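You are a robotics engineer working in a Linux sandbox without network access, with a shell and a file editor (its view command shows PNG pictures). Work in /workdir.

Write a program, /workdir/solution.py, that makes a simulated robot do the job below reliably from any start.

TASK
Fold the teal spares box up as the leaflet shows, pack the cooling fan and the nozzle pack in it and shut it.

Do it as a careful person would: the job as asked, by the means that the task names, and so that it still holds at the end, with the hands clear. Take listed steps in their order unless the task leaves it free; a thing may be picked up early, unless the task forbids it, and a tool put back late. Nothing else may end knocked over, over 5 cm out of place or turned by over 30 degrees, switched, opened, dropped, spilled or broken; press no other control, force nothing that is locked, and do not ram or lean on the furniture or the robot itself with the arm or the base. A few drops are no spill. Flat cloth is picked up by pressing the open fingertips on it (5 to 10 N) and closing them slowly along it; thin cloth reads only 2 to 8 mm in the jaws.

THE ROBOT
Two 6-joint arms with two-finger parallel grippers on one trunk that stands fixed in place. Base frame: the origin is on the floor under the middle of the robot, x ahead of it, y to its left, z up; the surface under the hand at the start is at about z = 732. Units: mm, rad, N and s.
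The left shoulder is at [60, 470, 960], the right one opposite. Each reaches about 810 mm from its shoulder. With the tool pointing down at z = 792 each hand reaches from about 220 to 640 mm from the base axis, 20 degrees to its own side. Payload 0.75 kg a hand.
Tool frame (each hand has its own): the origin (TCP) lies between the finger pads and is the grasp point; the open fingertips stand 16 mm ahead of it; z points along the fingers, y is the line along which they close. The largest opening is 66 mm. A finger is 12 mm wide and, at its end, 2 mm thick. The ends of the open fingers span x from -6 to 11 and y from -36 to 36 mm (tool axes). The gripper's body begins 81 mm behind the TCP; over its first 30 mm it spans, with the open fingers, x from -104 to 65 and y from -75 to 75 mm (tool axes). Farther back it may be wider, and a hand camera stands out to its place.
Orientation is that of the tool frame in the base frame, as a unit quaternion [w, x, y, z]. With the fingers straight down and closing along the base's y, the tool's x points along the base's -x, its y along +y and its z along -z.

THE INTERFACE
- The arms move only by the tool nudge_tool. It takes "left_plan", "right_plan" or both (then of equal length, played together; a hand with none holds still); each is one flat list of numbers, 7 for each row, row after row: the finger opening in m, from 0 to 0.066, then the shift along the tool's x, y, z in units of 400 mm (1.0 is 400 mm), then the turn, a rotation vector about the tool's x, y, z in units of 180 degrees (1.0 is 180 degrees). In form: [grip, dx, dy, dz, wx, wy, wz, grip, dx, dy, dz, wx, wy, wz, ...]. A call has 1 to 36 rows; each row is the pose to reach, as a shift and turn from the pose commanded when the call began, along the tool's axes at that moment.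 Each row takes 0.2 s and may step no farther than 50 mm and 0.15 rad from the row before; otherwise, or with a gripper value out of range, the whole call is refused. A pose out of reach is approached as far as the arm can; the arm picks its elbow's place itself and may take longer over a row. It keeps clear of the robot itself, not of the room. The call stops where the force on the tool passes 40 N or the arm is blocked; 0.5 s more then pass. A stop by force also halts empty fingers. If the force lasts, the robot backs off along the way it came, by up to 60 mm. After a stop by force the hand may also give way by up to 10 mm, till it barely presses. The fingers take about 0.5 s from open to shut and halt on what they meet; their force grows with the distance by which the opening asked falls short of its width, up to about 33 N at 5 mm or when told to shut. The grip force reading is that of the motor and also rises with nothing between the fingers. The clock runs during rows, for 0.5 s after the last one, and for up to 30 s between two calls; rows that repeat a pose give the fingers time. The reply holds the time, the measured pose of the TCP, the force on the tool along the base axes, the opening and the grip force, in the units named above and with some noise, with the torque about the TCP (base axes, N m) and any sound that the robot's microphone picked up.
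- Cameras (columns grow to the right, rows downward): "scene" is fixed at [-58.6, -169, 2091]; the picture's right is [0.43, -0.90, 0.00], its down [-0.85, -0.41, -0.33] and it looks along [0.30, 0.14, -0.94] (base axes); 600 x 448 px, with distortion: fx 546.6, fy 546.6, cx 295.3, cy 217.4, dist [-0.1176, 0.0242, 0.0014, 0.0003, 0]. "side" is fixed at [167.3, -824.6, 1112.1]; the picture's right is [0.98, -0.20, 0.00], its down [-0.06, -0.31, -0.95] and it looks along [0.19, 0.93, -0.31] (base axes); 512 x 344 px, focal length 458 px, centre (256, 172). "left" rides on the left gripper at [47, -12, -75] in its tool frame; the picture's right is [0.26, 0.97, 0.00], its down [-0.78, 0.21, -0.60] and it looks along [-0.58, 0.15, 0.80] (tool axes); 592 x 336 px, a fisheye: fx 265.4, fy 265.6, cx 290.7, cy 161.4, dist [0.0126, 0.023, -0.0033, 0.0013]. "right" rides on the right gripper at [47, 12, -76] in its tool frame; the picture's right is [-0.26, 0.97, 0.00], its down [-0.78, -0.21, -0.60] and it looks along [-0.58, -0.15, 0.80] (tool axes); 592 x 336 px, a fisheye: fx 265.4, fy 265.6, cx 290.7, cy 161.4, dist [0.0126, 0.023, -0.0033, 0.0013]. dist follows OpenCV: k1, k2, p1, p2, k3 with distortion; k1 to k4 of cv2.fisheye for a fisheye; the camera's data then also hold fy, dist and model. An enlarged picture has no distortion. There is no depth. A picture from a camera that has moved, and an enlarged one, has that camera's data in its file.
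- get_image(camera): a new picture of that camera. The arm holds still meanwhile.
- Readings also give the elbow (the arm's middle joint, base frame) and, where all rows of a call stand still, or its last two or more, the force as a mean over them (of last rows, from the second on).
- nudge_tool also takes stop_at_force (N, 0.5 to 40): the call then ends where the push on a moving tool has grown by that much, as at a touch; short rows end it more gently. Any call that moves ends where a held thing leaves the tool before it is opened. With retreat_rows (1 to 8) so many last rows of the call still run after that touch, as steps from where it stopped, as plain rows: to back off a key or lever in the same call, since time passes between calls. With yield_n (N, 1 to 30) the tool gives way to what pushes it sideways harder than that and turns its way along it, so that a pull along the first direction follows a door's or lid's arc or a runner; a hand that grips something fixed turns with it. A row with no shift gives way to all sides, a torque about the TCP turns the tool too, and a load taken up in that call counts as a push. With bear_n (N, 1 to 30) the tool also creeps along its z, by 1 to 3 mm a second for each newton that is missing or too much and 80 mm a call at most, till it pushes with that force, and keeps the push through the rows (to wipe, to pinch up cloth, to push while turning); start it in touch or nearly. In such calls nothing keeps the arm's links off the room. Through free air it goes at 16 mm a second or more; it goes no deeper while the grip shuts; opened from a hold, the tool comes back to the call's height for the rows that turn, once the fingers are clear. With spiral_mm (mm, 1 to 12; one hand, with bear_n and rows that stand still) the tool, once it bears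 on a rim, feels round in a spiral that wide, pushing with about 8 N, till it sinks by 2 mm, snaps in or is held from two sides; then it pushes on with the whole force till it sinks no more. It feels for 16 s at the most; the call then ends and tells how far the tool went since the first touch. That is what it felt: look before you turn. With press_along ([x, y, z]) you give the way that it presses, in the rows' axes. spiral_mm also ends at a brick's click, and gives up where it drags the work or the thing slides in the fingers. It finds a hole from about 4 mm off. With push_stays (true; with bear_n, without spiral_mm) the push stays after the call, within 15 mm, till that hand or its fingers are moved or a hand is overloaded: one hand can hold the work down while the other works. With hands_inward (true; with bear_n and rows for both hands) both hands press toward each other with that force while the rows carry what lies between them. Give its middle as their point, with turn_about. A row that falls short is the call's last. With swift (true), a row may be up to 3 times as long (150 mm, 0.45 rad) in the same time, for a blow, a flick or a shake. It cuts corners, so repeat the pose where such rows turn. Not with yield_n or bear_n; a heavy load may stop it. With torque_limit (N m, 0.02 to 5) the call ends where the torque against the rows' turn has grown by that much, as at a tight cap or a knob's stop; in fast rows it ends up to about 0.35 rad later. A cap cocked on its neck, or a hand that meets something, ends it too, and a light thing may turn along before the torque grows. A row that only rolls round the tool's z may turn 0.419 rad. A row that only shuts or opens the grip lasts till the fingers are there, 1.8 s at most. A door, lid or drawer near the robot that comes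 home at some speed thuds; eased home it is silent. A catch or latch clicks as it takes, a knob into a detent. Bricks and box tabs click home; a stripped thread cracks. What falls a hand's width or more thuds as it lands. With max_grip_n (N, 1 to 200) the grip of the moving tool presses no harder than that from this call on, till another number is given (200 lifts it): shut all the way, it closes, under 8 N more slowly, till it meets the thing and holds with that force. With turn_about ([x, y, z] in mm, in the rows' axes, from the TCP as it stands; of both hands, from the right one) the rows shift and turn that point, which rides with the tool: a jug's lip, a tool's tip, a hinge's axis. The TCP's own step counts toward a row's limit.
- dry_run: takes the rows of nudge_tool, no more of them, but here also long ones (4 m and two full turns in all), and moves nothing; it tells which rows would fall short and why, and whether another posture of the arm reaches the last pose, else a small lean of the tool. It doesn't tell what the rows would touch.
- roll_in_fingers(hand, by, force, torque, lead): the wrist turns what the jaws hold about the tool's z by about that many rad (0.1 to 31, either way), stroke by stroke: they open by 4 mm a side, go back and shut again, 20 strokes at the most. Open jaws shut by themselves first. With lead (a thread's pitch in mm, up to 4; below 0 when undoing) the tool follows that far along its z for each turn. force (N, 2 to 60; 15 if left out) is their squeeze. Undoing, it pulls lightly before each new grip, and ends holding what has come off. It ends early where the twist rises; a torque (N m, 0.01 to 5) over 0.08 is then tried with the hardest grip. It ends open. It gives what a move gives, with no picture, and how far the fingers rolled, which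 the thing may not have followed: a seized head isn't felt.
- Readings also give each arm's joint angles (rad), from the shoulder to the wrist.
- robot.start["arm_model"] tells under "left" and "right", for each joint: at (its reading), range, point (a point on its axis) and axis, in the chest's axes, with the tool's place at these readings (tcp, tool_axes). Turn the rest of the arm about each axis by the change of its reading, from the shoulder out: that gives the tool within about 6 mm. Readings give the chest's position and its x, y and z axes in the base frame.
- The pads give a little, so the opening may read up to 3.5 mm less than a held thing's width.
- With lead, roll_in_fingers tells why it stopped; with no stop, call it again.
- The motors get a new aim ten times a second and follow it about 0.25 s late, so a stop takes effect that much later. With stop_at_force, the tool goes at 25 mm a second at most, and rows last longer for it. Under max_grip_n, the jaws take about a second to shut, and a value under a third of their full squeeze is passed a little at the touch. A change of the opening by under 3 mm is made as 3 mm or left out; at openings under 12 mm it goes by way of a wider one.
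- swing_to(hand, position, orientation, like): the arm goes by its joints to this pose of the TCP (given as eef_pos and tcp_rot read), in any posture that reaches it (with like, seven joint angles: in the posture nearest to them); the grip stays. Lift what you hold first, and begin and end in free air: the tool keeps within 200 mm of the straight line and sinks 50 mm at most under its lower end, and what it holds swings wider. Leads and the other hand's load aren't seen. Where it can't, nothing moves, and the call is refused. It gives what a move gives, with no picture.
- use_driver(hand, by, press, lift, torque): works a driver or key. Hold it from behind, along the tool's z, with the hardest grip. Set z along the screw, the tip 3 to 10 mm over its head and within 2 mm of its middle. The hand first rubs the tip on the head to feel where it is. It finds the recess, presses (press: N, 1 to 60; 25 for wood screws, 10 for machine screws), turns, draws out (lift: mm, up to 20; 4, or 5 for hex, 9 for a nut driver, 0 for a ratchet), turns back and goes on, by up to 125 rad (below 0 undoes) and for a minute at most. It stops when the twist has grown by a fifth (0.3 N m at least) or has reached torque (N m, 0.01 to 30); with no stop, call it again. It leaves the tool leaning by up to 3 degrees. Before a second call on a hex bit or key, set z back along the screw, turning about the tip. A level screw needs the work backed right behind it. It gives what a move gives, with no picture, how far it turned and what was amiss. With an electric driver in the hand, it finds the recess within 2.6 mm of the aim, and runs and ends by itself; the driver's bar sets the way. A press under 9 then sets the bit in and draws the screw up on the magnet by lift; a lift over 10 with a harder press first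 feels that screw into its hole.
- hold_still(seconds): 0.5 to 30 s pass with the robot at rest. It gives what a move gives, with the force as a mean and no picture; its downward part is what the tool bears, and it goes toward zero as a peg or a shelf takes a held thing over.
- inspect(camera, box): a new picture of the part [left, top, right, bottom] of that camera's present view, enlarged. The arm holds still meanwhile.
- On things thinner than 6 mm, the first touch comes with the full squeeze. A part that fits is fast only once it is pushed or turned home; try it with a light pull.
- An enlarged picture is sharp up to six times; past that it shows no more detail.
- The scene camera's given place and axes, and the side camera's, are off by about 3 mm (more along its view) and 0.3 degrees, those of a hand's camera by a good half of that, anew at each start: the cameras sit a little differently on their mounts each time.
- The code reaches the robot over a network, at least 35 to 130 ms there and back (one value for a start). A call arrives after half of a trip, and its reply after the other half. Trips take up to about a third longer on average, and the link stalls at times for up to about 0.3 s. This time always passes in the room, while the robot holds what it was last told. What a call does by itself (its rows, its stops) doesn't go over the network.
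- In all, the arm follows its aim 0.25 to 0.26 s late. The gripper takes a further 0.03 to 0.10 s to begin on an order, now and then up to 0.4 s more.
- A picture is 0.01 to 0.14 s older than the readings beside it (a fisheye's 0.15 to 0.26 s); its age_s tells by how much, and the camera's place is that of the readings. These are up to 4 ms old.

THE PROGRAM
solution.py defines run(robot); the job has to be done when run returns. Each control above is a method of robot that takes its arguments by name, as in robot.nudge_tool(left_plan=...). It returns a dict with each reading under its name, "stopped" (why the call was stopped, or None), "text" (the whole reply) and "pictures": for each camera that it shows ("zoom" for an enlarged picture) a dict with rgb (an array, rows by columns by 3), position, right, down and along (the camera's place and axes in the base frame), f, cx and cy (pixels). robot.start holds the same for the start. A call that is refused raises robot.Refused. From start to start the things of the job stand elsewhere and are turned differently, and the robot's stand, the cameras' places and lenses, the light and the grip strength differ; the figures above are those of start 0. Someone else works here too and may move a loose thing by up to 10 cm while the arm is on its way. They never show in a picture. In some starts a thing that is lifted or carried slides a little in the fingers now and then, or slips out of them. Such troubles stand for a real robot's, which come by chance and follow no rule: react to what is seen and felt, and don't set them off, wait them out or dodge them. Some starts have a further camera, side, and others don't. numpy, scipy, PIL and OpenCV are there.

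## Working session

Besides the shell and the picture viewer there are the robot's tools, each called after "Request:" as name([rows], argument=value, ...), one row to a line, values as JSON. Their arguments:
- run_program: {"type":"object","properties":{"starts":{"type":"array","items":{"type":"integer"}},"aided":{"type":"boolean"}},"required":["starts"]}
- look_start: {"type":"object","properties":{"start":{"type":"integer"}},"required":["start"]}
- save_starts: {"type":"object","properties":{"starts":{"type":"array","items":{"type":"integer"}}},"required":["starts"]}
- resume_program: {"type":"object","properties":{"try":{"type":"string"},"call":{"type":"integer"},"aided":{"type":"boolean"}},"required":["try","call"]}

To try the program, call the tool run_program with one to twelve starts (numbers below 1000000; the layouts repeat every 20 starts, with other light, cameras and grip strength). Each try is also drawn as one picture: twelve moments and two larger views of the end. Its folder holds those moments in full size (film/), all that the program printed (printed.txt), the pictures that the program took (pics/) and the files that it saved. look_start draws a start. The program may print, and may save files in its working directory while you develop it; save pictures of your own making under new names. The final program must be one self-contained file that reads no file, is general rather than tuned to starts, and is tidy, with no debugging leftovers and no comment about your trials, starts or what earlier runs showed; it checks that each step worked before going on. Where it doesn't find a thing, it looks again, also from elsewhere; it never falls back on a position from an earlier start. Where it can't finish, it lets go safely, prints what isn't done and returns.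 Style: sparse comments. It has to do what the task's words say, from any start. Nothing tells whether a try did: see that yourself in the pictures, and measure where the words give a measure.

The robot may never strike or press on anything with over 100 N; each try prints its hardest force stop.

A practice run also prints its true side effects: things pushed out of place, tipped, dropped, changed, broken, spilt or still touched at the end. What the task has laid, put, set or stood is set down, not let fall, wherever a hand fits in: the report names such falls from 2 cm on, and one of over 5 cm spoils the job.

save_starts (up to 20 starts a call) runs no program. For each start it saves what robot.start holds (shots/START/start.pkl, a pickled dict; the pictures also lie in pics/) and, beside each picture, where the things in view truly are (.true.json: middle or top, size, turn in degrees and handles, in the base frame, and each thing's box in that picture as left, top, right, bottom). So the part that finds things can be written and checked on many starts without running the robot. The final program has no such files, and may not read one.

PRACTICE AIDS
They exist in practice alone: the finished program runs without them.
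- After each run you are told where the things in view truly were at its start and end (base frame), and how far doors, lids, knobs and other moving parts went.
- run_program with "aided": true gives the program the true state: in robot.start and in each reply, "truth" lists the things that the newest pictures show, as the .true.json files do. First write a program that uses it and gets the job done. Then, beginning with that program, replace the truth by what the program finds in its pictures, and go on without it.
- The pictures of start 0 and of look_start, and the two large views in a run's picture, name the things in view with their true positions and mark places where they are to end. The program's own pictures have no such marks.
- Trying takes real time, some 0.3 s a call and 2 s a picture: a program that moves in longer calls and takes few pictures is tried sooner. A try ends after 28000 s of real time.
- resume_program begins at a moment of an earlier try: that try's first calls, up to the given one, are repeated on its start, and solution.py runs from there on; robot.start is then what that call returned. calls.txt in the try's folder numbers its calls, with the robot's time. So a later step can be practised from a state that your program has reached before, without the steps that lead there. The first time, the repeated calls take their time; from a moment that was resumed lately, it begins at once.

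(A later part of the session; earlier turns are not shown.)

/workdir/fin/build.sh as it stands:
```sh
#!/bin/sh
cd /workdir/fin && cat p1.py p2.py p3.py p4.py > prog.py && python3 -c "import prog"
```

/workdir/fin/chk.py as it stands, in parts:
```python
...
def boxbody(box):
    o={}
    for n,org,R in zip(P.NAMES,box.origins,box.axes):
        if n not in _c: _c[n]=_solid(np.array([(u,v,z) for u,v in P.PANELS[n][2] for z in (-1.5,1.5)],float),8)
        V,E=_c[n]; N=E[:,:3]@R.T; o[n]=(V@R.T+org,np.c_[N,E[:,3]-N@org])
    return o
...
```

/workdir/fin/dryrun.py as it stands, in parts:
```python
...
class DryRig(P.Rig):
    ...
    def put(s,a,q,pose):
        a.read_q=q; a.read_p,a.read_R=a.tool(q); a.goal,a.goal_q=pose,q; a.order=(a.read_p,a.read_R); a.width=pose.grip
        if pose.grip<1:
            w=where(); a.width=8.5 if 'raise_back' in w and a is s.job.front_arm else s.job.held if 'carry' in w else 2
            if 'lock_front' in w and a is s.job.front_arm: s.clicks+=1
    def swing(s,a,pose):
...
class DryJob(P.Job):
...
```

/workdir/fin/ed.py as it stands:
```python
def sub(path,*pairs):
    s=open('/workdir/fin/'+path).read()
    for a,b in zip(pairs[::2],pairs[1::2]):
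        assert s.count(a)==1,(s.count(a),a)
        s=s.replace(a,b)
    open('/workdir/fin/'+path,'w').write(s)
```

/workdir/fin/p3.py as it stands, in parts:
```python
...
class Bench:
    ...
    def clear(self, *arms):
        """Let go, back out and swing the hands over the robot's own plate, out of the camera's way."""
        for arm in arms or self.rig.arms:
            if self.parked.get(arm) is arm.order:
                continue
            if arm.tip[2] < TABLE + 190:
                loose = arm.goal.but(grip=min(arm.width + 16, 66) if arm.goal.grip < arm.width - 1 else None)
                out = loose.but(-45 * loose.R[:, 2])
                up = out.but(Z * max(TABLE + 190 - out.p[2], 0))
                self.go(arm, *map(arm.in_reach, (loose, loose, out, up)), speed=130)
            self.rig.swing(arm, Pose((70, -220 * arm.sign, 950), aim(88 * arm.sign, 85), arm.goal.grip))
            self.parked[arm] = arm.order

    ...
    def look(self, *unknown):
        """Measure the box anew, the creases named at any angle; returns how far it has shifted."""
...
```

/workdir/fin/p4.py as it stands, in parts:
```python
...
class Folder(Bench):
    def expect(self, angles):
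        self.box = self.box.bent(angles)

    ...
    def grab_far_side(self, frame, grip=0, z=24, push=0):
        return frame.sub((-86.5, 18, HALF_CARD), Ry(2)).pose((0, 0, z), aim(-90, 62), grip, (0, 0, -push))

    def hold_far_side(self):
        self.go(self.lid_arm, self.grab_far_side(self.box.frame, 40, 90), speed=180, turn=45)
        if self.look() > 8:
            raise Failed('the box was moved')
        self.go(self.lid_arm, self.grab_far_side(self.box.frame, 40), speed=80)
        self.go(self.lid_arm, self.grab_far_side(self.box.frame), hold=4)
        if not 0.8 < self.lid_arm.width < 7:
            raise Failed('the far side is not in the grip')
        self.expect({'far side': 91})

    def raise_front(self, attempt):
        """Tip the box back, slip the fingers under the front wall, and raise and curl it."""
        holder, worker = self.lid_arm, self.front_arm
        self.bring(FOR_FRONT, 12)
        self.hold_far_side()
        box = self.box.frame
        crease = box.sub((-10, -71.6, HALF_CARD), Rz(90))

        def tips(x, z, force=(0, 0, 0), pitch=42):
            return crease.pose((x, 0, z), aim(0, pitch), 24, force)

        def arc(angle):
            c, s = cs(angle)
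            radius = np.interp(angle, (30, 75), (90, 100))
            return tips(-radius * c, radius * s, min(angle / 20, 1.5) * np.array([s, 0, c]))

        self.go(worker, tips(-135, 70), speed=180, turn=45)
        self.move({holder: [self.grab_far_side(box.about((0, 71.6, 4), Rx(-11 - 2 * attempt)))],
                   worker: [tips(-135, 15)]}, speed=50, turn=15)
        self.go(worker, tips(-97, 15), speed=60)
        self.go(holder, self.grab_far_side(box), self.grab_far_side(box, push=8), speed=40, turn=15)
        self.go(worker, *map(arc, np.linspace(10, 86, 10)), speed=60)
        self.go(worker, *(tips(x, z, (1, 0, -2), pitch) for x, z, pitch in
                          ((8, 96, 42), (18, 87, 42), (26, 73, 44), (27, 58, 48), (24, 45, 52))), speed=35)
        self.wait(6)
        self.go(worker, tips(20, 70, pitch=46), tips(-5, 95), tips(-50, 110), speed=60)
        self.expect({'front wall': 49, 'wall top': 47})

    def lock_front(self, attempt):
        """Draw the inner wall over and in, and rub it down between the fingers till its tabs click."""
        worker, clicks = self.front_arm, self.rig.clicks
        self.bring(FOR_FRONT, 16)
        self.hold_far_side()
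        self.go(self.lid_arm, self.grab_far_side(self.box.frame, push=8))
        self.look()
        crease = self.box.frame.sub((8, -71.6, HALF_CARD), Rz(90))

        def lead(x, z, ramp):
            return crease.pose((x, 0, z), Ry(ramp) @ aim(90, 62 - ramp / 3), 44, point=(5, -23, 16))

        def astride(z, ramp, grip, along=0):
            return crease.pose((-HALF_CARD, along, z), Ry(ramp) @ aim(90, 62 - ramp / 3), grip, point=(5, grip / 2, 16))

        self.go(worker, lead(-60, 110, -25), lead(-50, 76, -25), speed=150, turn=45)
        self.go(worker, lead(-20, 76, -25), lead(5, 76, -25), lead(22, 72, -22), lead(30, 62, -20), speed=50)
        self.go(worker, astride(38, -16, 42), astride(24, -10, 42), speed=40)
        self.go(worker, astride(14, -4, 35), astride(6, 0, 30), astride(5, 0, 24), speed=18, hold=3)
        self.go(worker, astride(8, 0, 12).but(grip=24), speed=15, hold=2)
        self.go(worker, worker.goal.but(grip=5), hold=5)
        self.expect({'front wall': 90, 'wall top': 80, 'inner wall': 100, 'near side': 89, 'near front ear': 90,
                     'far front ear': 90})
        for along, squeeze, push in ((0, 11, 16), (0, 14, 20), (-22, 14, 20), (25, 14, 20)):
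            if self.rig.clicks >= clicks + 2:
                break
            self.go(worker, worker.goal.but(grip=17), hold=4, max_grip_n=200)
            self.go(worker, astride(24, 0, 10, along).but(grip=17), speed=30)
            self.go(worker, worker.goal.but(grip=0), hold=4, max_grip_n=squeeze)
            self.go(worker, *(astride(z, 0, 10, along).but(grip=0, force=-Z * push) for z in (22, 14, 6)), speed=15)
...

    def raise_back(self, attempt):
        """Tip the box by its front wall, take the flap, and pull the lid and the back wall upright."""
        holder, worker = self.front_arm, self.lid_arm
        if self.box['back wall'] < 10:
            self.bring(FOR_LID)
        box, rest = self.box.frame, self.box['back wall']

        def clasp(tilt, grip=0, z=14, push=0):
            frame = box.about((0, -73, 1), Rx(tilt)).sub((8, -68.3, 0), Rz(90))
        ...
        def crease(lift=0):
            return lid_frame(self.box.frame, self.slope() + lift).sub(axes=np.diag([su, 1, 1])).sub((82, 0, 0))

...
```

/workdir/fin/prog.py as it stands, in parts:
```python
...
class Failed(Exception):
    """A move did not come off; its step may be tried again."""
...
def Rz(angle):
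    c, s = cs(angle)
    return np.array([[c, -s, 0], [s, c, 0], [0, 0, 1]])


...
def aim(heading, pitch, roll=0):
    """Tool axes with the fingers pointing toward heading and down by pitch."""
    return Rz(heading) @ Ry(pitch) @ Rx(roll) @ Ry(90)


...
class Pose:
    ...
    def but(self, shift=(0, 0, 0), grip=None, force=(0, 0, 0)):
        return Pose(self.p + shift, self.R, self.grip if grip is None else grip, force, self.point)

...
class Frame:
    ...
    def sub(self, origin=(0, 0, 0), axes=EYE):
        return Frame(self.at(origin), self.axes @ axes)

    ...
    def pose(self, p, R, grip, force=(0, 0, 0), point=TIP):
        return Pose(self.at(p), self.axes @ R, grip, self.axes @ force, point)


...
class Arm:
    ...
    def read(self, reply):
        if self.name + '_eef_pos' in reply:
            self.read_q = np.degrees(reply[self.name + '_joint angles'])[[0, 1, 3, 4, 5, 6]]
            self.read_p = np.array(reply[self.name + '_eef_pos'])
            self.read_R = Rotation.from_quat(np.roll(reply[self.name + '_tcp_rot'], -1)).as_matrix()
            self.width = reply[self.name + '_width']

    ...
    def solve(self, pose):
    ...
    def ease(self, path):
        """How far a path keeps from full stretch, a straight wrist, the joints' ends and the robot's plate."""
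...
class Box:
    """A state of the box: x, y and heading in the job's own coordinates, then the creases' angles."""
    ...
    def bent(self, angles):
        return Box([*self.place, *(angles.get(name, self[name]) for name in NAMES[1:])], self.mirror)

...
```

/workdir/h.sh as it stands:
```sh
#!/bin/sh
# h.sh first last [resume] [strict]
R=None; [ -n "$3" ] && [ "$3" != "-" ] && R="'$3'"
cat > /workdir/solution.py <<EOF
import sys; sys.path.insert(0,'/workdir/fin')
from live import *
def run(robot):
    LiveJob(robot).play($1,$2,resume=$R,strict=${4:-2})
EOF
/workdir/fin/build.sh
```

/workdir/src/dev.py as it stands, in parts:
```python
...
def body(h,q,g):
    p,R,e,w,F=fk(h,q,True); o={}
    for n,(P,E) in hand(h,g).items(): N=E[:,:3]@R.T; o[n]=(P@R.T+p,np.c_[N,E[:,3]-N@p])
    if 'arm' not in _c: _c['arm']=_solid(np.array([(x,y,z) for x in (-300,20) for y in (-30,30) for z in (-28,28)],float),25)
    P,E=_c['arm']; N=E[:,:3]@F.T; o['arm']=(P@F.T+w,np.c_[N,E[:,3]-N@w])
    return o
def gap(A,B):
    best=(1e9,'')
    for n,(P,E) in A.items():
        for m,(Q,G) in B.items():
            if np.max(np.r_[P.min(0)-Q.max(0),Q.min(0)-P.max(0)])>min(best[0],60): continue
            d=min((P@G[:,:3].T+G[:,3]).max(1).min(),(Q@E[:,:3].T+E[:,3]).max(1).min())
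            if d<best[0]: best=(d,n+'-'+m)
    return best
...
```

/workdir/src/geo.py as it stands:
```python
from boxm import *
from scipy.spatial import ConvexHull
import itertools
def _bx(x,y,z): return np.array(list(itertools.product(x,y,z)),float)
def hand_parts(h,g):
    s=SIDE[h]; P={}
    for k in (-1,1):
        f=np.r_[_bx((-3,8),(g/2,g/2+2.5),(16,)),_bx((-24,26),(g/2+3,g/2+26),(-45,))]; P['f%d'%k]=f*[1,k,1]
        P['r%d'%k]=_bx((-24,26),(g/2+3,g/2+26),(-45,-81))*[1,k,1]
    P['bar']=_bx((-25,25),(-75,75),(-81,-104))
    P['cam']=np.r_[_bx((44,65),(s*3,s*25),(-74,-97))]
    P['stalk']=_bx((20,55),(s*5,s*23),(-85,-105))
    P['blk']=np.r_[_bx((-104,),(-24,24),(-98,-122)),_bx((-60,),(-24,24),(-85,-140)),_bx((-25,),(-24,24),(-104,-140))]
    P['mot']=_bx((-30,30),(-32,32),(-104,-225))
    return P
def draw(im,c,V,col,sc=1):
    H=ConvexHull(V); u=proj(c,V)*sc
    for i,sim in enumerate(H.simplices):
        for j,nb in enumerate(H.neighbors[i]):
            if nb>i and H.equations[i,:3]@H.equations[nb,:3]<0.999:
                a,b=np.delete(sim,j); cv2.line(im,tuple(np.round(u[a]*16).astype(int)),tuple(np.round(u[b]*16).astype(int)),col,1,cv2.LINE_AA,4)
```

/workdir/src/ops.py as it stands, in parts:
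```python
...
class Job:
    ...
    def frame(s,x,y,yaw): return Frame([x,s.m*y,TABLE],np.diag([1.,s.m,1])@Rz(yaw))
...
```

```bash
cd /workdir; cat > lg.sh <<'E'
#!/bin/sh
# lg.sh run [from step] [to step]: full log between steps;   lg.sh run s : summary only
f=$(ls -d /workdir/runs/$1*)/log.txt
if [ "$2" = s ]; then grep -E '^(STEP|FAILED|RETRY|GAVE|CAL|CARRY|   NOTE)|ERR.*\{.+\}$' $f | cut -c1-190; else awk -v a=${2:-0} -v b=${3:-99} '/^STEP/{k=$2} k>=a&&k<=b' $f; fi
E
chmod +x lg.sh; ./lg.sh 047 s; ./lg.sh 047 7 9
```

```text
STEP 4 fold in the far front ear call 125 real 0
STEP 5 fold in the near front ear call 160 real 77
STEP 6 fold in the far back ear call 175 real 114
STEP 7 fold in the near back ear call 190 real 151
STEP 8 raise the front wall call 205 real 189
STEP 9 lock the inner wall call 222 real 232
   NOTE 232 carry_out:1318/lock_front:1018 ['stopped in row 11 (left hand): the held thing left the tool; the commanded pose is now the measured one']
FAILED the tabs did not click
RETRY 9 1
   NOTE 282 carry_out:1318/lock_front:1029 ['heard: click, click']
STEP 10 end call 293
STEP 7 fold in the near back ear call 190 real 151
   191 press:835 [415.4  20.8 167.2]   F* e[1,-1,-2] f[5,-2,1] w60
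LOOK 192 fold_ear:933/press:836 [415.1  21.2 166.6] sup 0.90 moved 0.1 cpu 0.3 {} ERR [-0.3  0.4 -0.6] {}
   193 press:838 [415.4  20.8 167.2]   F* e[3,-2,-1] f[-1,4,15] w59
LOOK 194 fold_ear:933/press:839 [415.1  21.1 166.6] sup 0.91 moved 0.1 cpu 0.2 {} ERR [-0.3  0.4 -0.6] {}
   195 fold_ear:952 [415.4  20.8 167.2]   F e[3,-2,-1] f[-2,3,17] w59 B* e[1,3,-2] f[1,4,1] w65
   196 fold_ear:953 [415.5  20.9 167.3]  ns=84 nbe=49 F e[2,-2,-1] f[-2,2,16] w59 B* e[-1,-1,2] f[-2,-4,-3] w56
   197 fold_ear:954 [415.5  21.  167.3]  nbe=105 F e[3,-2,-1] f[-2,4,17] w59 B* e[-1,2,-2] f[1,5,1] w50
   198 fold_ear:955 [418.2  22.  167.9]  ns=87 nbe=160 F e[2,-4,-2] f[-2,2,16] w60 B* e[0,2,-2] f[1,7,2] w18
   200 fold_ear:957 [418.1  22.  167.9]  ns=81 nbe=95 F e[2,-4,-1] f[-2,1,16] w60 B* e[-1,1,-1] f[0,0,-3] w62
   201 clear:718 [418.4  21.8 167.9]   F* e[0,-2,0] f[0,0,-4] w60 B e[-1,0,2] f[0,0,-3] w62
   203 clear:718 [418.3  21.8 167.8]   B* e[-1,1,0] f[0,1,-3] w62
LOOK 205 carry_out:1324 [418.1  22.2 167.2] sup 0.91 moved 6.1 cpu 0.6 {'nbe': 96} ERR [-0.3  0.4 -0.6] {}
STEP 8 raise the front wall call 205 real 189
   206 hold_far_side:963 [418.4  21.9 167.8]   B* e[0,2,-2] f[4,6,0] w40
LOOK 207 raise_front:976/hold_far_side:964 [418.1  22.3 167.2] sup 0.89 moved 0.1 cpu 0.4 {} ERR [-0.2  0.4 -0.6] {}
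   208 hold_far_side:966 [418.4  21.9 167.8]   B* e[1,0,-1] f[3,5,2] w40
   209 hold_far_side:967 [418.4  22.  168. ]  fs=92 B* e[-1,0,0] f[3,5,1] w2
   210 raise_front:988 [419.   22.1 168. ]   F* e[1,-1,-1] f[5,1,2] w24 B e[-1,0,-1] f[1,2,2] w2
   211 raise_front:989 [416.5  19.1 168.4] 11 bw=9 F* e[1,-1,-1] f[4,1,3] w24 B* e[0,0,0] f[-5,-4,-2] w2
   212 raise_front:991 [416.8  18.9 168.2] 11 lid=2 F* e[1,-1,-1] f[4,0,2] w24 B e[0,-1,2] f[-4,-4,-2] w2
   213 raise_front:992 [418.4  19.4 167.2]  fw=11 wt=6 iw=6 bw=0 lid=0 F e[0,-1,-2] f[4,-2,2] w25 B* e[0,3,0] f[-1,1,9] w2
   214 raise_front:993 [417.9  17.8 167.6]  fw=79 F* e[2,-1,-1] f[4,-3,2] w24 B e[0,5,-1] f[0,1,9] w2
   215 raise_front:994 [417.9  17.7 167.6]  fw=86 wt=82 iw=13 ns=87 F* e[-2,7,14] f[6,-3,17] w25 B e[0,5,-2] f[-2,-1,7] w2
   217 raise_front:997 [418.1  17.7 167.6]  fw=47 wt=47 iw=2 ns=84 nfe=92 F* e[0,1,-1] f[-6,2,-3] w24 B e[-1,6,-2] f[0,1,11] w2
   218 clear:718 [418.1  17.7 167.6]   F* e[1,-1,-2] f[1,0,-2] w24 B e[-1,6,-2] f[-1,0,11] w2
   220 clear:718 [413.6  18.3 168.1]  fs=82 B* e[0,1,0] f[1,0,-3] w18
LOOK 222 carry_out:1324 [413.4  18.8 167.4] sup 0.91 moved 6.4 cpu 0.8 {'fw': 48} ERR [-0.3  0.6 -0.7] {}
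STEP 9 lock the inner wall call 222 real 232
   223 hold_far_side:963 [413.6  18.3 168.1]   B* e[1,1,-1] f[4,5,1] w40
LOOK 224 lock_front:1004/hold_far_side:964 [413.4  18.7 167.4] sup 0.90 moved 0.2 cpu 0.4 {} ERR [-0.2  0.4 -0.7] {}
   225 hold_far_side:966 [413.6  18.3 168.1]   B* e[0,0,0] f[1,3,0] w40
   226 hold_far_side:967 [412.6  19.2 168. ]  fs=92 B* e[1,-1,0] f[3,4,1] w2
   227 lock_front:1005 [412.6  19.1 168. ]   B* e[1,0,-1] f[-2,-5,10] w2
LOOK 228 carry_out:1318/lock_front:1006 [412.4  19.5 167.2] sup 0.87 moved 2.2 cpu 0.4 {} ERR [-0.2  0.4 -0.8] {}
   229 lock_front:1015 [412.3  18.9 167.9]   F* e[3,-1,-3] f[5,-2,2] w43 B e[1,0,0] f[-1,-5,10] w2
   230 lock_front:1016 [412.3  18.7 167.9]  fw=90 wt=67 iw=8 nfe=98 F* e[-1,-1,2] f[5,-5,5] w43 B e[1,1,-1] f[0,-3,10] w2
   231 lock_front:1017 [412.2  18.3 167.9]  wt=71 iw=51 ns=87 nfe=93 F* e[-3,3,5] f[3,-3,4] w43 B e[0,2,-1] f[-1,-5,9] w2
   NOTE 232 carry_out:1318/lock_front:1018 ['stopped in row 11 (left hand): the held thing left the tool; the commanded pose is now the measured one']
   233 lock_front:1018 [412.7  17.1 168.2]  fw=89 wt=76 iw=87 nfe=90 ffe=90 F* e[-2,3,6] f[-4,4,0] w24 B e[0,2,-1] f[-1,1,10] w2
   234 lock_front:1019 [412.7  18.6 167.7]  iw=93 F* e[1,4,0] f[-5,6,-2] w24 B e[0,1,-1] f[5,5,10] w2
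   235 lock_front:1020 [413.3  18.7 167.5]  wt=70 iw=110 F* e[0,0,1] f[-5,5,0] w8 B e[0,1,-1] f[3,4,9] w2
   236 lock_front:1026 [413.3  18.8 167.4]  iw=106 F* e[1,0,-2] f[4,-1,2] w18 B e[0,1,-1] f[3,4,11] w2
   237 lock_front:1027 [413.4  19.5 167.1]  wt=69 iw=103 F* e[1,1,-4] f[-3,6,-4] w18 B e[0,1,-1] f[2,2,9] w2
   238 lock_front:1028 [413.4  20.3 166.8]  iw=110 F* e[2,-1,-3] f[-5,6,0] w9 B e[0,1,-1] f[2,2,9] w2
   239 lock_front:1029 [412.8  20.4 167.1]   F* e[4,0,1] f[0,1,15] w9 B e[1,0,0] f[1,1,11] w2
   240 lock_front:1026 [413.   20.6 167. ]  iw=103 F* e[-1,2,2] f[-1,3,-2] w17 B e[1,0,-1] f[1,3,11] w2
   241 lock_front:1027 [413.2  20.8 166.9]   F* e[2,0,-3] f[-4,5,-5] w17 B e[1,0,-1] f[1,1,10] w2
   242 lock_front:1028 [413.2  20.5 167. ]  iw=110 F* e[2,0,-2] f[1,0,0] w9 B e[1,0,-1] f[0,1,10] w2
   243 lock_front:1029 [413.1  20.7 167. ]   F* e[2,0,8] f[3,-4,24] w9 B e[1,-1,0] f[1,-1,11] w2
   244 lock_front:1026 [413.2  21.  167. ]  iw=104 F* e[1,0,0] f[1,1,-2] w19 B e[1,-1,0] f[1,2,12] w2
   245 lock_front:1027 [413.2  21.  167. ]  wt=67 F* e[1,1,-1] f[-5,6,-4] w16 B e[1,-1,0] f[1,2,10] w2
   246 lock_front:1028 [413.2  20.7 167. ]  wt=69 iw=111 F* e[1,-1,-1] f[-3,3,1] w8 B e[1,-1,0] f[1,0,12] w2
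   247 lock_front:1029 [413.   20.6 167.1]  wt=78 iw=102 F* e[2,0,4] f[0,0,19] w9 B e[1,-1,0] f[0,1,11] w2
   248 lock_front:1026 [413.2  20.8 167. ]   F* e[0,-1,0] f[0,1,-1] w17 B e[1,-1,0] f[2,1,11] w2
   249 lock_front:1027 [413.1  20.9 167.1]   F* e[2,-1,-3] f[4,-3,2] w17 B e[1,-1,0] f[0,0,11] w2
   250 lock_front:1028 [413.2  20.8 167.1]   F* e[2,-1,-3] f[-3,2,0] w9 B e[1,-1,0] f[1,0,10] w2
   251 lock_front:1029 [412.9  20.7 167.2]   F* e[2,0,10] f[4,-4,24] w9 B e[1,-1,-1] f[0,-1,10] w2
   252 lock_front:1030 [413.   20.8 167.2]   F* e[0,0,2] f[0,1,-2] w20 B e[1,0,-1] f[1,1,10] w2
   253 lock_front:1031 [413.   20.8 167.2]   F* e[2,-1,-3] f[0,1,-3] w23 B e[1,0,-1] f[1,1,12] w2
FAILED the tabs did not click
   254 clear:718 [413.   20.8 167.2]   F* e[2,-1,-4] f[-1,0,-2] w23 B e[1,0,-1] f[1,0,11] w2
   256 clear:718 [413.   20.8 167.2]   B* e[0,1,-5] f[1,-1,-2] w18
LOOK 258 carry_out:1324 [413.1  21.1 166.5] sup 0.94 moved 4.2 cpu 0.7 {'fw': 90} ERR [ 0.   0.3 -0.7] {}
RETRY 9 1
   259 hold_far_side:963 [413.   20.8 167.2]   B* e[0,1,-1] f[4,6,1] w40
LOOK 260 lock_front:1004/hold_far_side:964 [413.1  21.  166.5] sup 0.92 moved 0.2 cpu 0.3 {} ERR [ 0.1  0.2 -0.8] {}
   261 hold_far_side:966 [413.   20.8 167.2]   B* e[1,0,-1] f[3,2,2] w40
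   262 hold_far_side:967 [412.8  20.9 167.3]   B* e[0,-1,0] f[3,3,1] w2
   263 lock_front:1005 [412.4  20.7 167.2]   B* e[0,0,0] f[-5,-8,11] w2
LOOK 264 carry_out:1318/lock_front:1006 [412.5  20.9 166.4] sup 0.91 moved 0.8 cpu 0.3 {} ERR [ 0.   0.2 -0.8] {}
   265 lock_front:1015 [412.2  20.1 167.1]   F* e[2,0,-2] f[3,-2,3] w43 B e[0,0,0] f[-4,-8,11] w2
   266 lock_front:1016 [412.   20.  167.1]   F* e[2,-2,-2] f[4,-2,1] w43 B e[1,0,0] f[-3,-8,10] w2
   267 lock_front:1017 [411.9  19.9 167.1]   F* e[1,-1,-1] f[4,-3,1] w43 B e[1,1,-1] f[-4,-7,12] w2
   268 lock_front:1018 [411.9  19.6 167.1]   F* e[0,1,2] f[-1,2,-3] w24 B e[1,1,1] f[-3,-6,12] w2
   269 lock_front:1019 [411.8  19.6 167. ]   F* e[0,0,0] f[-5,4,-3] w24 B e[1,1,1] f[-2,-6,10] w2
   270 lock_front:1020 [411.5  20.3 166.7]   F* e[0,1,0] f[-4,6,0] w8 B e[1,1,0] f[-1,-5,10] w2
   271 lock_front:1026 [411.4  20.2 166.7]   F* e[1,0,-1] f[-4,4,-3] w17 B e[1,1,0] f[-2,-4,11] w2
   272 lock_front:1027 [411.2  20.1 166.7]   F* e[1,0,-2] f[-4,3,-4] w17 B e[1,1,0] f[-2,-4,10] w2
   273 lock_front:1028 [411.   20.8 166.5]  wt=76 iw=104 F* e[1,1,-1] f[-5,7,0] w9 B e[2,1,-1] f[-2,-5,10] w2
   274 lock_front:1029 [410.8  20.7 166.3]   F* e[1,2,15] f[9,-5,26] w9 B e[2,1,-1] f[-2,-6,10] w2
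   275 lock_front:1026 [410.8  20.6 166.3]   F* e[-2,2,6] f[2,-1,-1] w17 B e[2,1,0] f[0,-4,12] w2
   276 lock_front:1027 [410.8  20.6 166.3]   F* e[0,1,-1] f[-4,2,-3] w17 B e[2,1,0] f[-1,-4,11] w2
   277 lock_front:1028 [410.8  20.5 166.3]   F* e[0,1,0] f[-5,7,0] w9 B e[2,1,0] f[1,-5,11] w2
   278 lock_front:1029 [410.3  20.5 166.4]   F* e[1,2,7] f[-1,1,20] w9 B e[2,1,0] f[-2,-5,12] w2
   279 lock_front:1026 [410.2  20.3 166.5]  iw=102 F* e[-1,2,7] f[1,0,-1] w17 B e[2,1,0] f[0,-2,11] w2
   280 lock_front:1027 [410.2  20.3 166.5]   F* e[0,0,-1] f[-4,3,-2] w17 B e[2,1,0] f[0,-4,11] w2
   281 lock_front:1028 [410.7  20.  166.3] 1 iw=104 F* e[1,2,1] f[1,1,0] w8 B e[2,2,-1] f[-1,-3,12] w2
   NOTE 282 carry_out:1318/lock_front:1029 ['heard: click, click']
   282 lock_front:1029 [410.3  19.8 166.5]  wt=81 iw=100 ns=89 F* e[1,2,7] f[-1,2,21] w9 B e[1,2,0] f[0,-2,12] w2
   283 lock_front:1030 [410.2  19.8 166.5]   F* e[-1,0,1] f[1,0,-3] w19 B e[2,2,0] f[0,-3,11] w2
   284 lock_front:1031 [410.3  19.6 166.5]   F* e[1,-1,-1] f[0,-1,-4] w25 B e[2,2,0] f[0,-2,10] w2
   285 clear:718 [410.3  19.6 166.5]   F e[0,-1,0] f[-1,0,-2] w25 B* e[0,1,-2] f[1,1,-2] w18
LOOK 287 carry_out:1318/lock_front:1035 [410.3  20.  165.8] sup 0.92 moved 5.7 cpu 0.3 {} ERR [ 0.1  0.3 -0.8] {}
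   288 lock_front:1037 [410.3  19.6 166.5]   F* e[0,0,0] f[5,-4,0] w51
   289 lock_front:1038 [410.2  19.9 166.6] 1 wt=88 iw=91 F* e[1,-1,-1] f[-9,5,21] w51
   290 lock_front:1039 [409.8  20.4 166.6]   F* e[0,-1,-1] f[1,-1,-3] w51
   291 clear:718 [409.8  20.4 166.7]   F* e[0,-1,-1] f[1,-1,-2] w51
LOOK 293 carry_out:1324 [409.8  20.7 165.9] sup 0.94 moved 1.2 cpu 0.7 {'fw': 90} ERR [-0.   0.4 -0.7] {}
```

```bash
cd /workdir/fin; cat > t2.py <<'E'
from chk import *
from dryrun import DryJob
import itertools
j=DryJob(12); F,B=j.rig.arms
A={'far side':88,'near side':88,'far front ear':90,'near front ear':90,'far back ear':95,'near back ear':95,'front wall':90,'wall top':75,'inner wall':105}
for u,hd,pitch,roll in itertools.product((-40,-55),(-90,-105),(42,50,58),(-35,-20,0,20,35)):
    o=[]
    for pl in ((412,22,169),(420,32,172),(404,12,165)):
        box=P.Box(np.r_[pl,np.zeros(14)],1).bent(A); bb=boxbody(box)
        f=box.frame.sub((10,-71.6,1.5),P.Rz(90)).pose((-1.5,0,10),P.aim(90,62),9,point=(5,4.5,16))
        b=box.frame.pose((u,-68,57),P.aim(hd,pitch,roll),0,point=P.HEEL)
        fb,b2=body('left',np.radians(F.solve(f)),9),body('right',np.radians(B.solve(b)),0)
        g=gap(fb,b2); o.append((B.ease([b,b.but(Z*40)]),g[0],gap({m:v for m,v in b2.items() if m[0]!='f'},bb)[0]))
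    o=np.min(o,0)
    if o[0]>0 and o[1]>15: print(u,hd,pitch,roll,o,g[1])
E
python3 t2.py
```

```text
(no output)
```

```bash
cd /workdir/fin; sed -i 's/    if o\[0\]>0 and o\[1\]>15: print/    if hd==-90: print/' t2.py; python3 t2.py; grep -n "def body" -A22 ../src/dev.py
```

```text
-40 -90 42 -35 [ 5.   1.6 22.1] blk-blk
-40 -90 42 -20 [ 5.  -3.7 21.9] bar-bar
-40 -90 42 0 [ 5.  -0.6 23.6] bar-bar
-40 -90 42 20 [ 5.   2.3 29.2] bar-bar
-40 -90 42 35 [ 5.   1.5 19. ] blk-bar
-40 -90 50 -35 [ 3.9 -9.9 32.3] blk-blk
-40 -90 50 -20 [  3.4 -10.   32.1] blk-blk
-40 -90 50 0 [ 2.8 -5.5 29.1] blk-blk
-40 -90 50 20 [ 2.3 -4.8 32. ] blk-bar
-40 -90 50 35 [  2.1 -10.   34. ] blk-bar
-40 -90 58 -35 [ -4.5 -12.4  41.8] blk-blk
-40 -90 58 -20 [-5.4 -9.7 39.3] blk-blk
-40 -90 58 0 [-7.4 -6.2 43.2] blk-blk
-40 -90 58 20 [ -9.3 -14.   35.3] blk-bar
-40 -90 58 35 [-10.6 -13.   37.5] blk-bar
-55 -90 42 -35 [ 4.6  2.8 18.5] blk-blk
-55 -90 42 -20 [ 4.2  3.3 18.5] blk-blk
-55 -90 42 0 [ 3.7  5.8 23.6] blk-blk
-55 -90 42 20 [ 3.2  8.4 18.4] blk-bar
-55 -90 42 35 [ 3.   1.5 21.3] blk-bar
-55 -90 50 -35 [  0.9 -10.3  28.6] blk-blk
-55 -90 50 -20 [  0.3 -10.4  28.6] blk-blk
-55 -90 50 0 [-0.5  4.6 29.1] blk-blk
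-55 -90 50 20 [-1.1 -4.8 22.3] blk-bar
-55 -90 50 35 [-1.4 -8.8 27.6] blk-bar
-55 -90 58 -35 [-11.3 -13.8  37.7] blk-blk
-55 -90 58 -20 [-11.3 -10.8  36.7] blk-blk
-55 -90 58 0 [-11.2  -0.4  34. ] blk-bar
-55 -90 58 20 [-11.3 -15.5  27.2] blk-bar
-55 -90 58 35 [-11.3 -14.5  31.2] blk-bar
15:def body(h,q,g):
16-    p,R,e,w,F=fk(h,q,True); o={}
17-    for n,(P,E) in hand(h,g).items(): N=E[:,:3]@R.T; o[n]=(P@R.T+p,np.c_[N,E[:,3]-N@p])
18-    if 'arm' not in _c: _c['arm']=_solid(np.array([(x,y,z) for x in (-300,20) for y in (-30,30) for z in (-28,28)],float),25)
19-    P,E=_c['arm']; N=E[:,:3]@F.T; o['arm']=(P@F.T+w,np.c_[N,E[:,3]-N@w])
20-    return o
21-def gap(A,B):
22-    best=(1e9,'')
23-    for n,(P,E) in A.items():
24-        for m,(Q,G) in B.items():
25-            if np.max(np.r_[P.min(0)-Q.max(0),Q.min(0)-P.max(0)])>min(best[0],60): continue
26-            d=min((P@G[:,:3].T+G[:,3]).max(1).min(),(Q@E[:,:3].T+E[:,3]).max(1).min())
27-            if d<best[0]: best=(d,n+'-'+m)
28-    return best
29-def boxbody(fr,ang):
30-    F=frames(ang); o={}
31-    for n,(_,_,_,pl) in PANELS.items():
32-        if n not in _c: _c[n]=_solid(np.array([(u,v,z) for u,v in pl for z in (-1.5,1.5)],float),6)
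33-        P,E=_c[n]; R=fr.M@F[n][0]; t=fr.P(*F[n][1]); N=E[:,:3]@R.T; o[n]=(P@R.T+t,np.c_[N,E[:,3]-N@t])
34-    return o
35-def check(g,tr,tag='',box=None):
36-    n=len(next(iter(tr.values()))); w={}
37-    def up(k,v,what=''):
```

```bash
cd /workdir/fin; cat > t2.py <<'E'
from chk import *
from dryrun import DryJob
import itertools
j=DryJob(12); F,B=j.rig.arms
A={'far side':88,'near side':88,'far front ear':90,'near front ear':90,'far back ear':95,'near back ear':95,'front wall':90,'wall top':75,'inner wall':105}
for uf,pf,zf,(u,hd,pitch,roll) in itertools.product((20,32),(50,56,62),(26,),((-55,-90,40,0),(-65,-90,40,0),(-55,-75,38,0),(-55,-90,40,15),(-55,-110,45,0))):
    o=[]
    for pl in ((412,22,169),(420,32,172),(404,12,165)):
        box=P.Box(np.r_[pl,np.zeros(14)],1).bent(A); bb=boxbody(box)
        f=box.frame.sub((uf,-71.6,1.5),P.Rz(90)).pose((-1.5,0,zf),P.aim(90,pf),9,point=(5,4.5,16))
        b=box.frame.pose((u,-68,57),P.aim(hd,pitch,roll),0,point=P.HEEL)
        fb,b2=body('left',np.radians(F.solve(f)),9),body('right',np.radians(B.solve(b)),0)
        g=gap(fb,b2); o.append((F.ease([f]),B.ease([b,b.but(Z*40)]),g[0],gap({m:v for m,v in b2.items() if m[0]!='f'},bb)[0],gap(fb,{'s':bb['near side']})[0]))
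    o=np.min(o,0)
    print(uf,pf,'|',u,hd,pitch,roll,o,g[1])
E
python3 t2.py
```

```text
20 50 | -55 -90 40 0 [ 5.   4.3 21.4 22.3 11.6] blk-bar
20 50 | -65 -90 40 0 [ 5.   2.5 25.1 22.3 11.6] blk-bar
20 50 | -55 -75 38 0 [ 5.  -6.2 42.1  9.9 11.6] blk-blk
20 50 | -55 -90 40 15 [ 5.   3.9 17.5 16.4 11.6] blk-bar
20 50 | -55 -110 45 0 [ 5.   0.6  0.8 27.2 11.6] blk-bar
20 56 | -55 -90 40 0 [ 5.   4.3 19.8 22.3 15.7] blk-blk
20 56 | -65 -90 40 0 [ 5.   2.5 20.9 22.3 15.7] blk-bar
20 56 | -55 -75 38 0 [ 5.  -6.2 28.5  9.9 15.7] blk-blk
20 56 | -55 -90 40 15 [ 5.   3.9 15.2 16.4 15.7] blk-bar
20 56 | -55 -110 45 0 [ 5.   0.6 -2.5 27.2 15.7] blk-bar
20 62 | -55 -90 40 0 [ 5.   4.3  8.3 22.3 20.3] blk-blk
20 62 | -65 -90 40 0 [ 5.   2.5 16.3 22.3 20.3] blk-blk
20 62 | -55 -75 38 0 [ 5.  -6.2 17.6  9.9 20.3] blk-blk
20 62 | -55 -90 40 15 [ 5.   3.9 12.9 16.4 20.3] bar-bar
20 62 | -55 -110 45 0 [ 5.   0.6 -6.9 27.2 20.3] bar-bar
32 50 | -55 -90 40 0 [ 5.   4.3 27.1 22.3  5. ] blk-bar
32 50 | -65 -90 40 0 [ 5.   2.5 30.8 22.3  5. ] blk-bar
32 50 | -55 -75 38 0 [ 5.  -6.2 44.8  9.9  5. ] blk-blk
32 50 | -55 -90 40 15 [ 5.   3.9 24.9 16.4  5. ] blk-bar
32 50 | -55 -110 45 0 [ 5.   0.6  5.3 27.2  5. ] blk-bar
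32 56 | -55 -90 40 0 [ 5.   4.3 20.9 22.3 11.3] blk-bar
32 56 | -65 -90 40 0 [ 5.   2.5 24.6 22.3 11.3] blk-bar
32 56 | -55 -75 38 0 [ 5.  -6.2 37.9  9.9 11.3] blk-blk
32 56 | -55 -90 40 15 [ 5.   3.9 15.  16.4 11.3] blk-bar
32 56 | -55 -110 45 0 [ 5.   0.6  0.8 27.2 11.3] blk-bar
32 62 | -55 -90 40 0 [ 5.   4.3 17.7 22.3 15.4] blk-blk
32 62 | -65 -90 40 0 [ 5.   2.5 21.1 22.3 15.4] blk-bar
32 62 | -55 -75 38 0 [ 5.  -6.2 24.8  9.9 15.4] blk-blk
32 62 | -55 -90 40 15 [ 5.   3.9 14.9 16.4 15.4] blk-bar
32 62 | -55 -110 45 0 [ 5.   0.6 -2.  27.2 15.4] blk-bar
```

```bash
cd /workdir/fin; python3 - <<'E'
s=open('p4.py').read()
a=s.index("        self.go(worker, astride(8, 0, 12).but(grip=24), speed=15, hold=2)")
b=s.index("    def raise_back")
s=s[:a]+'''        clamp = crease.pose((-HALF_CARD, -17, 20), aim(90, 56), 24, point=(5, 6, 16))
        self.go(worker, astride(8, 0, 12).but(grip=24), speed=15, hold=2)
        self.go(worker, worker.goal.but(grip=14), hold=2)
        self.go(worker, clamp.but(grip=14), speed=30)
        self.go(worker, clamp.but(grip=0), hold=5, max_grip_n=10)
        if not 6 < worker.width < 13:
            raise Failed('the double wall is not in the grip')
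        self.expect({'front wall': 90, 'wall top': 75, 'inner wall': 105, 'near side': 88, 'far side': 88,
                     'near front ear': 90, 'far front ear': 90})
        self.go(holder, holder.goal.but(), holder.goal.but(grip=30), holder.goal.but(Z * 70, 30))
        self.look()
        top = self.box.frame.pose((-58, -71, 57), aim(-90, 40), 0, point=HEEL)
        self.go(holder, top.but(self.box.frame.axes @ (0, 50, 45)), top.but(Z * 14), turn=40)
        self.go(holder, top, top.but(force=-Z * (26 + 2 * attempt)), speed=30, hold=12)
        self.go(holder, top, top.but(self.box.frame.axes @ (0, 40, 40)))
        self.clear(holder)
        if self.rig.clicks < 2:
            raise Failed('the tabs did not click')
        self.expect({'wall top': 90, 'inner wall': 90, 'near side': 90, 'far side': 90})

'''+s[b:]
s=s.replace('''        """Draw the inner wall over and in, and rub it down between the fingers till its tabs click."""
        worker, clicks = self.front_arm, self.rig.clicks
''','''        """Draw the inner wall over, pinch it to the front wall, and press it down till its tabs click."""
        holder, worker = self.lid_arm, self.front_arm
''').replace("self.go(self.lid_arm, self.grab_far_side(self.box.frame, push=8))","self.go(holder, self.grab_far_side(self.box.frame, push=8))")
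open('p4.py','w').write(s)
from ed import sub
sub('p3.py','(loose, loose, out, up)), speed=130)','(loose, loose, out, up)), speed=130, max_grip_n=200)')
E
cd ..; ./h.sh 9 16 047_start6 2; cd fin; python3 dryrun.py 12 2>&1 | grep -v survey
```

```text
== start 12 [382.6  12.5 165.8]
carry nozzle pack [ 529. -314.  732.] [ 580. -300.  732.]
TIGHT make_room:1281/carry:1251 {'leaf': '5 blk'}
TIGHT make_room:1281/carry:1253 {'leaf': '5 blk'}
TIGHT bring:869/clear:718 {'q5': '11 '}
TIGHT fold_side:894/press:838 {'box': '6 r-1-far back ear'}
TIGHT carry_out:1320/clear:718 {'box': '6 r-1-far back ear'}
TIGHT bring:868/drag:853 {'q5': '9 '}
TIGHT bring:868/drag:856 {'q5': '11 '}
TIGHT carry_out:1315/fold_ear:955 {'box': '6 r1-far front ear'}
TIGHT carry_out:1315/fold_ear:955 {'box': '4 r-1-near front ear'}
TIGHT carry_out:1315/fold_ear:957 {'box': '5 r-1-near front ear'}
TIGHT carry_out:1315/fold_ear:955 {'box': '4 r-1-far back ear'}
TIGHT carry_out:1315/fold_ear:957 {'box': '5 r-1-far back ear'}
TIGHT carry_out:1315/fold_ear:955 {'box': '6 r1-near back ear'}
TIGHT carry_out:1315/lock_front:1016 {'box': '1 r1-inner wall'}
TIGHT carry_out:1315/lock_front:1017 {'box': '-11 r1-inner wall'}
TIGHT carry_out:1315/lock_front:1018 {'box': '-11 bar-inner wall'}
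TIGHT carry_out:1315/lock_front:1020 {'box': '-11 bar-inner wall'}
TIGHT carry_out:1315/lock_front:1021 {'box': '-9 bar-inner wall'}
TIGHT carry_out:1315/lock_front:1022 {'box': '-9 bar-inner wall'}
TIGHT carry_out:1315/lock_front:1023 {'box': '1 bar-inner wall'}
TIGHT carry_out:1320/clear:718 {'box': '-5 r1-inner wall'}
Could not lock the inner wall: the double wall is not in the grip.
TIGHT carry_out:1315/lock_front:1016 {'box': '1 r1-inner wall'}
TIGHT carry_out:1315/lock_front:1017 {'box': '-11 r1-inner wall'}
TIGHT carry_out:1315/lock_front:1018 {'box': '-11 bar-inner wall'}
TIGHT carry_out:1315/lock_front:1020 {'box': '-11 bar-inner wall'}
TIGHT carry_out:1315/lock_front:1021 {'box': '-9 bar-inner wall'}
TIGHT carry_out:1315/lock_front:1022 {'box': '-9 bar-inner wall'}
TIGHT carry_out:1315/lock_front:1023 {'box': '1 bar-inner wall'}
TIGHT carry_out:1320/clear:718 {'box': '-5 r1-inner wall'}
Could not lock the inner wall: the double wall is not in the grip.
TIGHT carry_out:1315/lock_front:1016 {'box': '1 r1-inner wall'}
TIGHT carry_out:1315/lock_front:1017 {'box': '-11 r1-inner wall'}
TIGHT carry_out:1315/lock_front:1018 {'box': '-11 bar-inner wall'}
TIGHT carry_out:1315/lock_front:1020 {'box': '-11 bar-inner wall'}
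TIGHT carry_out:1315/lock_front:1021 {'box': '-9 bar-inner wall'}
TIGHT carry_out:1315/lock_front:1022 {'box': '-9 bar-inner wall'}
TIGHT carry_out:1315/lock_front:1023 {'box': '1 bar-inner wall'}
TIGHT carry_out:1320/clear:718 {'box': '-5 r1-inner wall'}
Could not lock the inner wall: the double wall is not in the grip.
TIGHT carry_out:1315/lock_front:1016 {'box': '1 r1-inner wall'}
TIGHT carry_out:1315/lock_front:1017 {'box': '-11 r1-inner wall'}
TIGHT carry_out:1315/lock_front:1018 {'box': '-11 bar-inner wall'}
TIGHT carry_out:1315/lock_front:1020 {'box': '-11 bar-inner wall'}
TIGHT carry_out:1315/lock_front:1021 {'box': '-9 bar-inner wall'}
TIGHT carry_out:1315/lock_front:1022 {'box': '-9 bar-inner wall'}
TIGHT carry_out:1315/lock_front:1023 {'box': '1 bar-inner wall'}
TIGHT carry_out:1320/clear:718 {'box': '-5 r1-inner wall'}
Could not lock the inner wall: the double wall is not in the grip.
Stopped: could not lock the inner wall. Not done: lock the inner wall, raise the back wall, fold the near wing, fold the far wing, fold the flap, pack the cooling fan, pack the nozzle pack, shut the lid.
time 503.0000000000009 calls 196 looks 45
```

```bash
cd /workdir/fin; python3 - <<'E'
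from ed import sub
sub('dryrun.py',"a.width=8.5 if 'raise_back' in w and a is s.job.front_arm","a.width=8.5 if ('raise_back' in w or 'lock_front' in w) and a is s.job.front_arm","s.clicks+=1","s.clicks+=2")
E
python3 dryrun.py 12 2>&1 | grep -v -e survey -e 'inner wall' -e fold_ear
```

```text
== start 12 [382.6  12.5 165.8]
carry nozzle pack [ 529. -314.  732.] [ 580. -300.  732.]
TIGHT make_room:1281/carry:1251 {'leaf': '5 blk'}
TIGHT make_room:1281/carry:1253 {'leaf': '5 blk'}
TIGHT bring:869/clear:718 {'q5': '11 '}
TIGHT fold_side:894/press:838 {'box': '6 r-1-far back ear'}
TIGHT carry_out:1320/clear:718 {'box': '6 r-1-far back ear'}
TIGHT bring:868/drag:853 {'q5': '9 '}
TIGHT bring:868/drag:856 {'q5': '11 '}
TIGHT carry_out:1320/clear:718 {'box': '6 r1-front wall'}
TIGHT carry_out:1315/raise_back:1062 {'box': '1 r-1-wall top'}
TIGHT carry_out:1315/raise_back:1065 {'box': '1 r-1-wall top'}
TIGHT carry_out:1315/raise_back:1073 {'box': '1 r-1-wall top'}
TIGHT carry_out:1315/fold_wing:1121 {'box': '4 r-1-flap'}
TIGHT carry_out:1315/fold_wing:1122 {'box': '3 r-1-flap'}
TIGHT carry_out:1315/fold_wing:1124 {'box': '5 r-1-flap'}
TIGHT carry_out:1315/fold_wing:1120 {'leaf': '9 blk'}
TIGHT carry_out:1315/fold_wing:1121 {'box': '4 r-1-flap'}
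TIGHT carry_out:1315/fold_wing:1122 {'box': '3 r-1-flap'}
TIGHT carry_out:1315/fold_wing:1124 {'box': '5 r-1-flap'}
carry cooling fan [305. 317. 732.] [430.2  21.5 735. ]
TIGHT pack:1290/clear:718 {'reach': '11 left'}
TIGHT pack:1290/clear:719 {'reach': '11 left'}
carry nozzle pack [ 580. -300.  732.] [373.1 -22.6 735. ]
TIGHT pack:1289/carry:1244 {'leaf': '-11 f-1'}
TIGHT pack:1289/carry:1245 {'leaf': '-6 f-1'}
TIGHT carry_out:1315/shut:1168 {'box': '4 r-1-flap'}
TIGHT carry_out:1315/shut:1170 {'box': '-11 bar-flap'}
TIGHT carry_out:1315/shut:1171 {'box': '5 bar-flap'}
TIGHT carry_out:1315/shut:1182 {'box': '6 r1-lid'}
The box is folded, packed and shut.
time 693.2000000000011 calls 254 looks 62
```

Request:
resume_program(try="047_start6", call=222, aided=true)

```text
start 6: the program ran to its end; ended at 581 s after 63 calls; force stops 1, the hardest at 40 N; side effects: none; picture: runs/048_start6/film.png
truly, at the start (base frame, mm): teal spares box middle [407.0, 112.0, 733.0], turned 146.0 degrees; cooling fan middle [409.0, 360.0, 742.0], turned 99.0 degrees; teal spares box inside top [406.0, 110.0, 735.0], turned 146.0 degrees; nozzle pack middle [479.0, -149.0, 741.0], turned -84.0 degrees; teal spares box left lid wing middle [383.0, -107.0, 733.0], turned to 0.0 degrees (shut 90.0, open 0.0); teal spares box lid middle [300.0, -47.0, 733.0], turned to -0.0 degrees (shut 90.0, open 0.0); teal spares box back wall middle [352.0, 30.0, 733.0], turned to -0.0 degrees (shut 90.0, open 0.0); teal spares box left back ear middle [446.0, -32.0, 733.0], turned to 0.0 degrees (shut 90.0, open 0.0); teal spares box lid flap middle [251.0, -121.0, 733.0], turned to 0.0 degrees (shut 90.0, open 0.0); teal spares box right lid wing middle [214.0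, 7.0, 733.0], turned to 0.0 degrees (shut 90.0, open 0.0); teal spares box right back ear middle [258.0, 94.0, 733.0], turned to 0.0 degrees (shut 90.0, open 0.0); teal spares box left side middle [501.0, 48.0, 733.0], turned to -0.0 degrees (shut 90.0, open 0.0); teal spares box right front ear middle [367.0, 256.0, 733.0], turned to -0.0 degrees (shut 90.0, open 0.0); teal spares box inner wall middle [495.0, 242.0, 733.0], turned to -0.0 degrees (shut 90.0, open 0.0); teal spares box wall top middle [478.0, 218.0, 733.0], turned to -0.0 degrees (shut 90.0, open 0.0); teal spares box front wall middle [461.0, 193.0, 733.0], turned to -0.0 degrees (shut 90.0, open 0.0)
truly, at the end (base frame, mm): teal spares box middle [410.0, 15.0, 734.0], turned 172.0 degrees; cooling fan middle [409.0, 360.0, 742.0], turned 99.0 degrees; teal spares box inside top [410.0, 14.0, 735.0], turned 172.0 degrees; nozzle pack middle [558.0, -302.0, 741.0], turned -179.0 degrees; teal spares box right lid wing middle [282.0, -163.0, 734.0], turned to 0.4 degrees (shut 90.0, open 0.0); teal spares box right side middle [321.0, 28.0, 760.0], turned to 83.4 degrees (shut 90.0, open 0.0); teal spares box right front ear middle [359.0, 88.0, 763.0], turned to 96.2 degrees (shut 90.0, open 0.0); teal spares box lid flap middle [371.0, -261.0, 734.0], turned to 1.1 degrees (shut 90.0, open 0.0); teal spares box right back ear middle [341.0, -42.0, 763.0], turned to 93.8 degrees (shut 90.0, open 0.0); teal spares box lid middle [383.0, -174.0, 734.0], turned to -0.0 degrees (shut 90.0, open 0.0); teal spares box inner wall middle [421.0, 94.0, 792.0], turned to 57.8 degrees (shut 90.0, open 0.0); teal spares box wall top middle [424.0, 118.0, 779.0], turned to 46.9 degrees (shut 90.0, open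 0.0); teal spares box back wall middle [396.0, -82.0, 734.0], turned to 0.0 degrees (shut 90.0, open 0.0); teal spares box front wall middle [422.0, 103.0, 754.0], turned to 51.8 degrees (shut 90.0, open 0.0); stepper driver middle [390.0, -455.0, 752.0], turned -90.0 degrees
truly, parts that move: teal spares box left lid wing turns from 90 (shut) to 0 (open) degrees: 0 at the start, 0 to 0.9 on the way, 0.9 at the end; teal spares box lid turns from 90 (shut) to 0 (open) degrees: -0 at the start, -0.5 to 1.8 on the way, -0 at the end; teal spares box back wall turns from 90 (shut) to 0 (open) degrees: -0 at the start, -0.4 to 9 on the way, 0 at the end; teal spares box left back ear turns from 90 (shut) to 0 (open) degrees: 0 at the start, -0.6 to 162.7 on the way, 94.6 at the end; teal spares box lid flap turns from 90 (shut) to 0 (open) degrees: 0 at the start, 0 to 1.1 on the way, 1.1 at the end; teal spares box right lid wing turns from 90 (shut) to 0 (open) degrees: 0 at the start, 0 to 0.4 on the way, 0.4 at the end; teal spares box right back ear turns from 90 (shut) to 0 (open) degrees: 0 at the start, -0.5 to 160.9 on the way, 93.8 at the end; teal spares box left side turns from 90 (shut) to 0 (open) degrees: -0 at the start, -0 to 92 on the way, 82.3 at the end
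Could not lock the inner wall: the tabs did not click.
Could not lock the inner wall: stopped in row 5 (left hand): the force on the tool passed its limit at 40 N (the readings are from after the stop); the commanded pose is now the measured one.
GAVE UP at 9 strict
```

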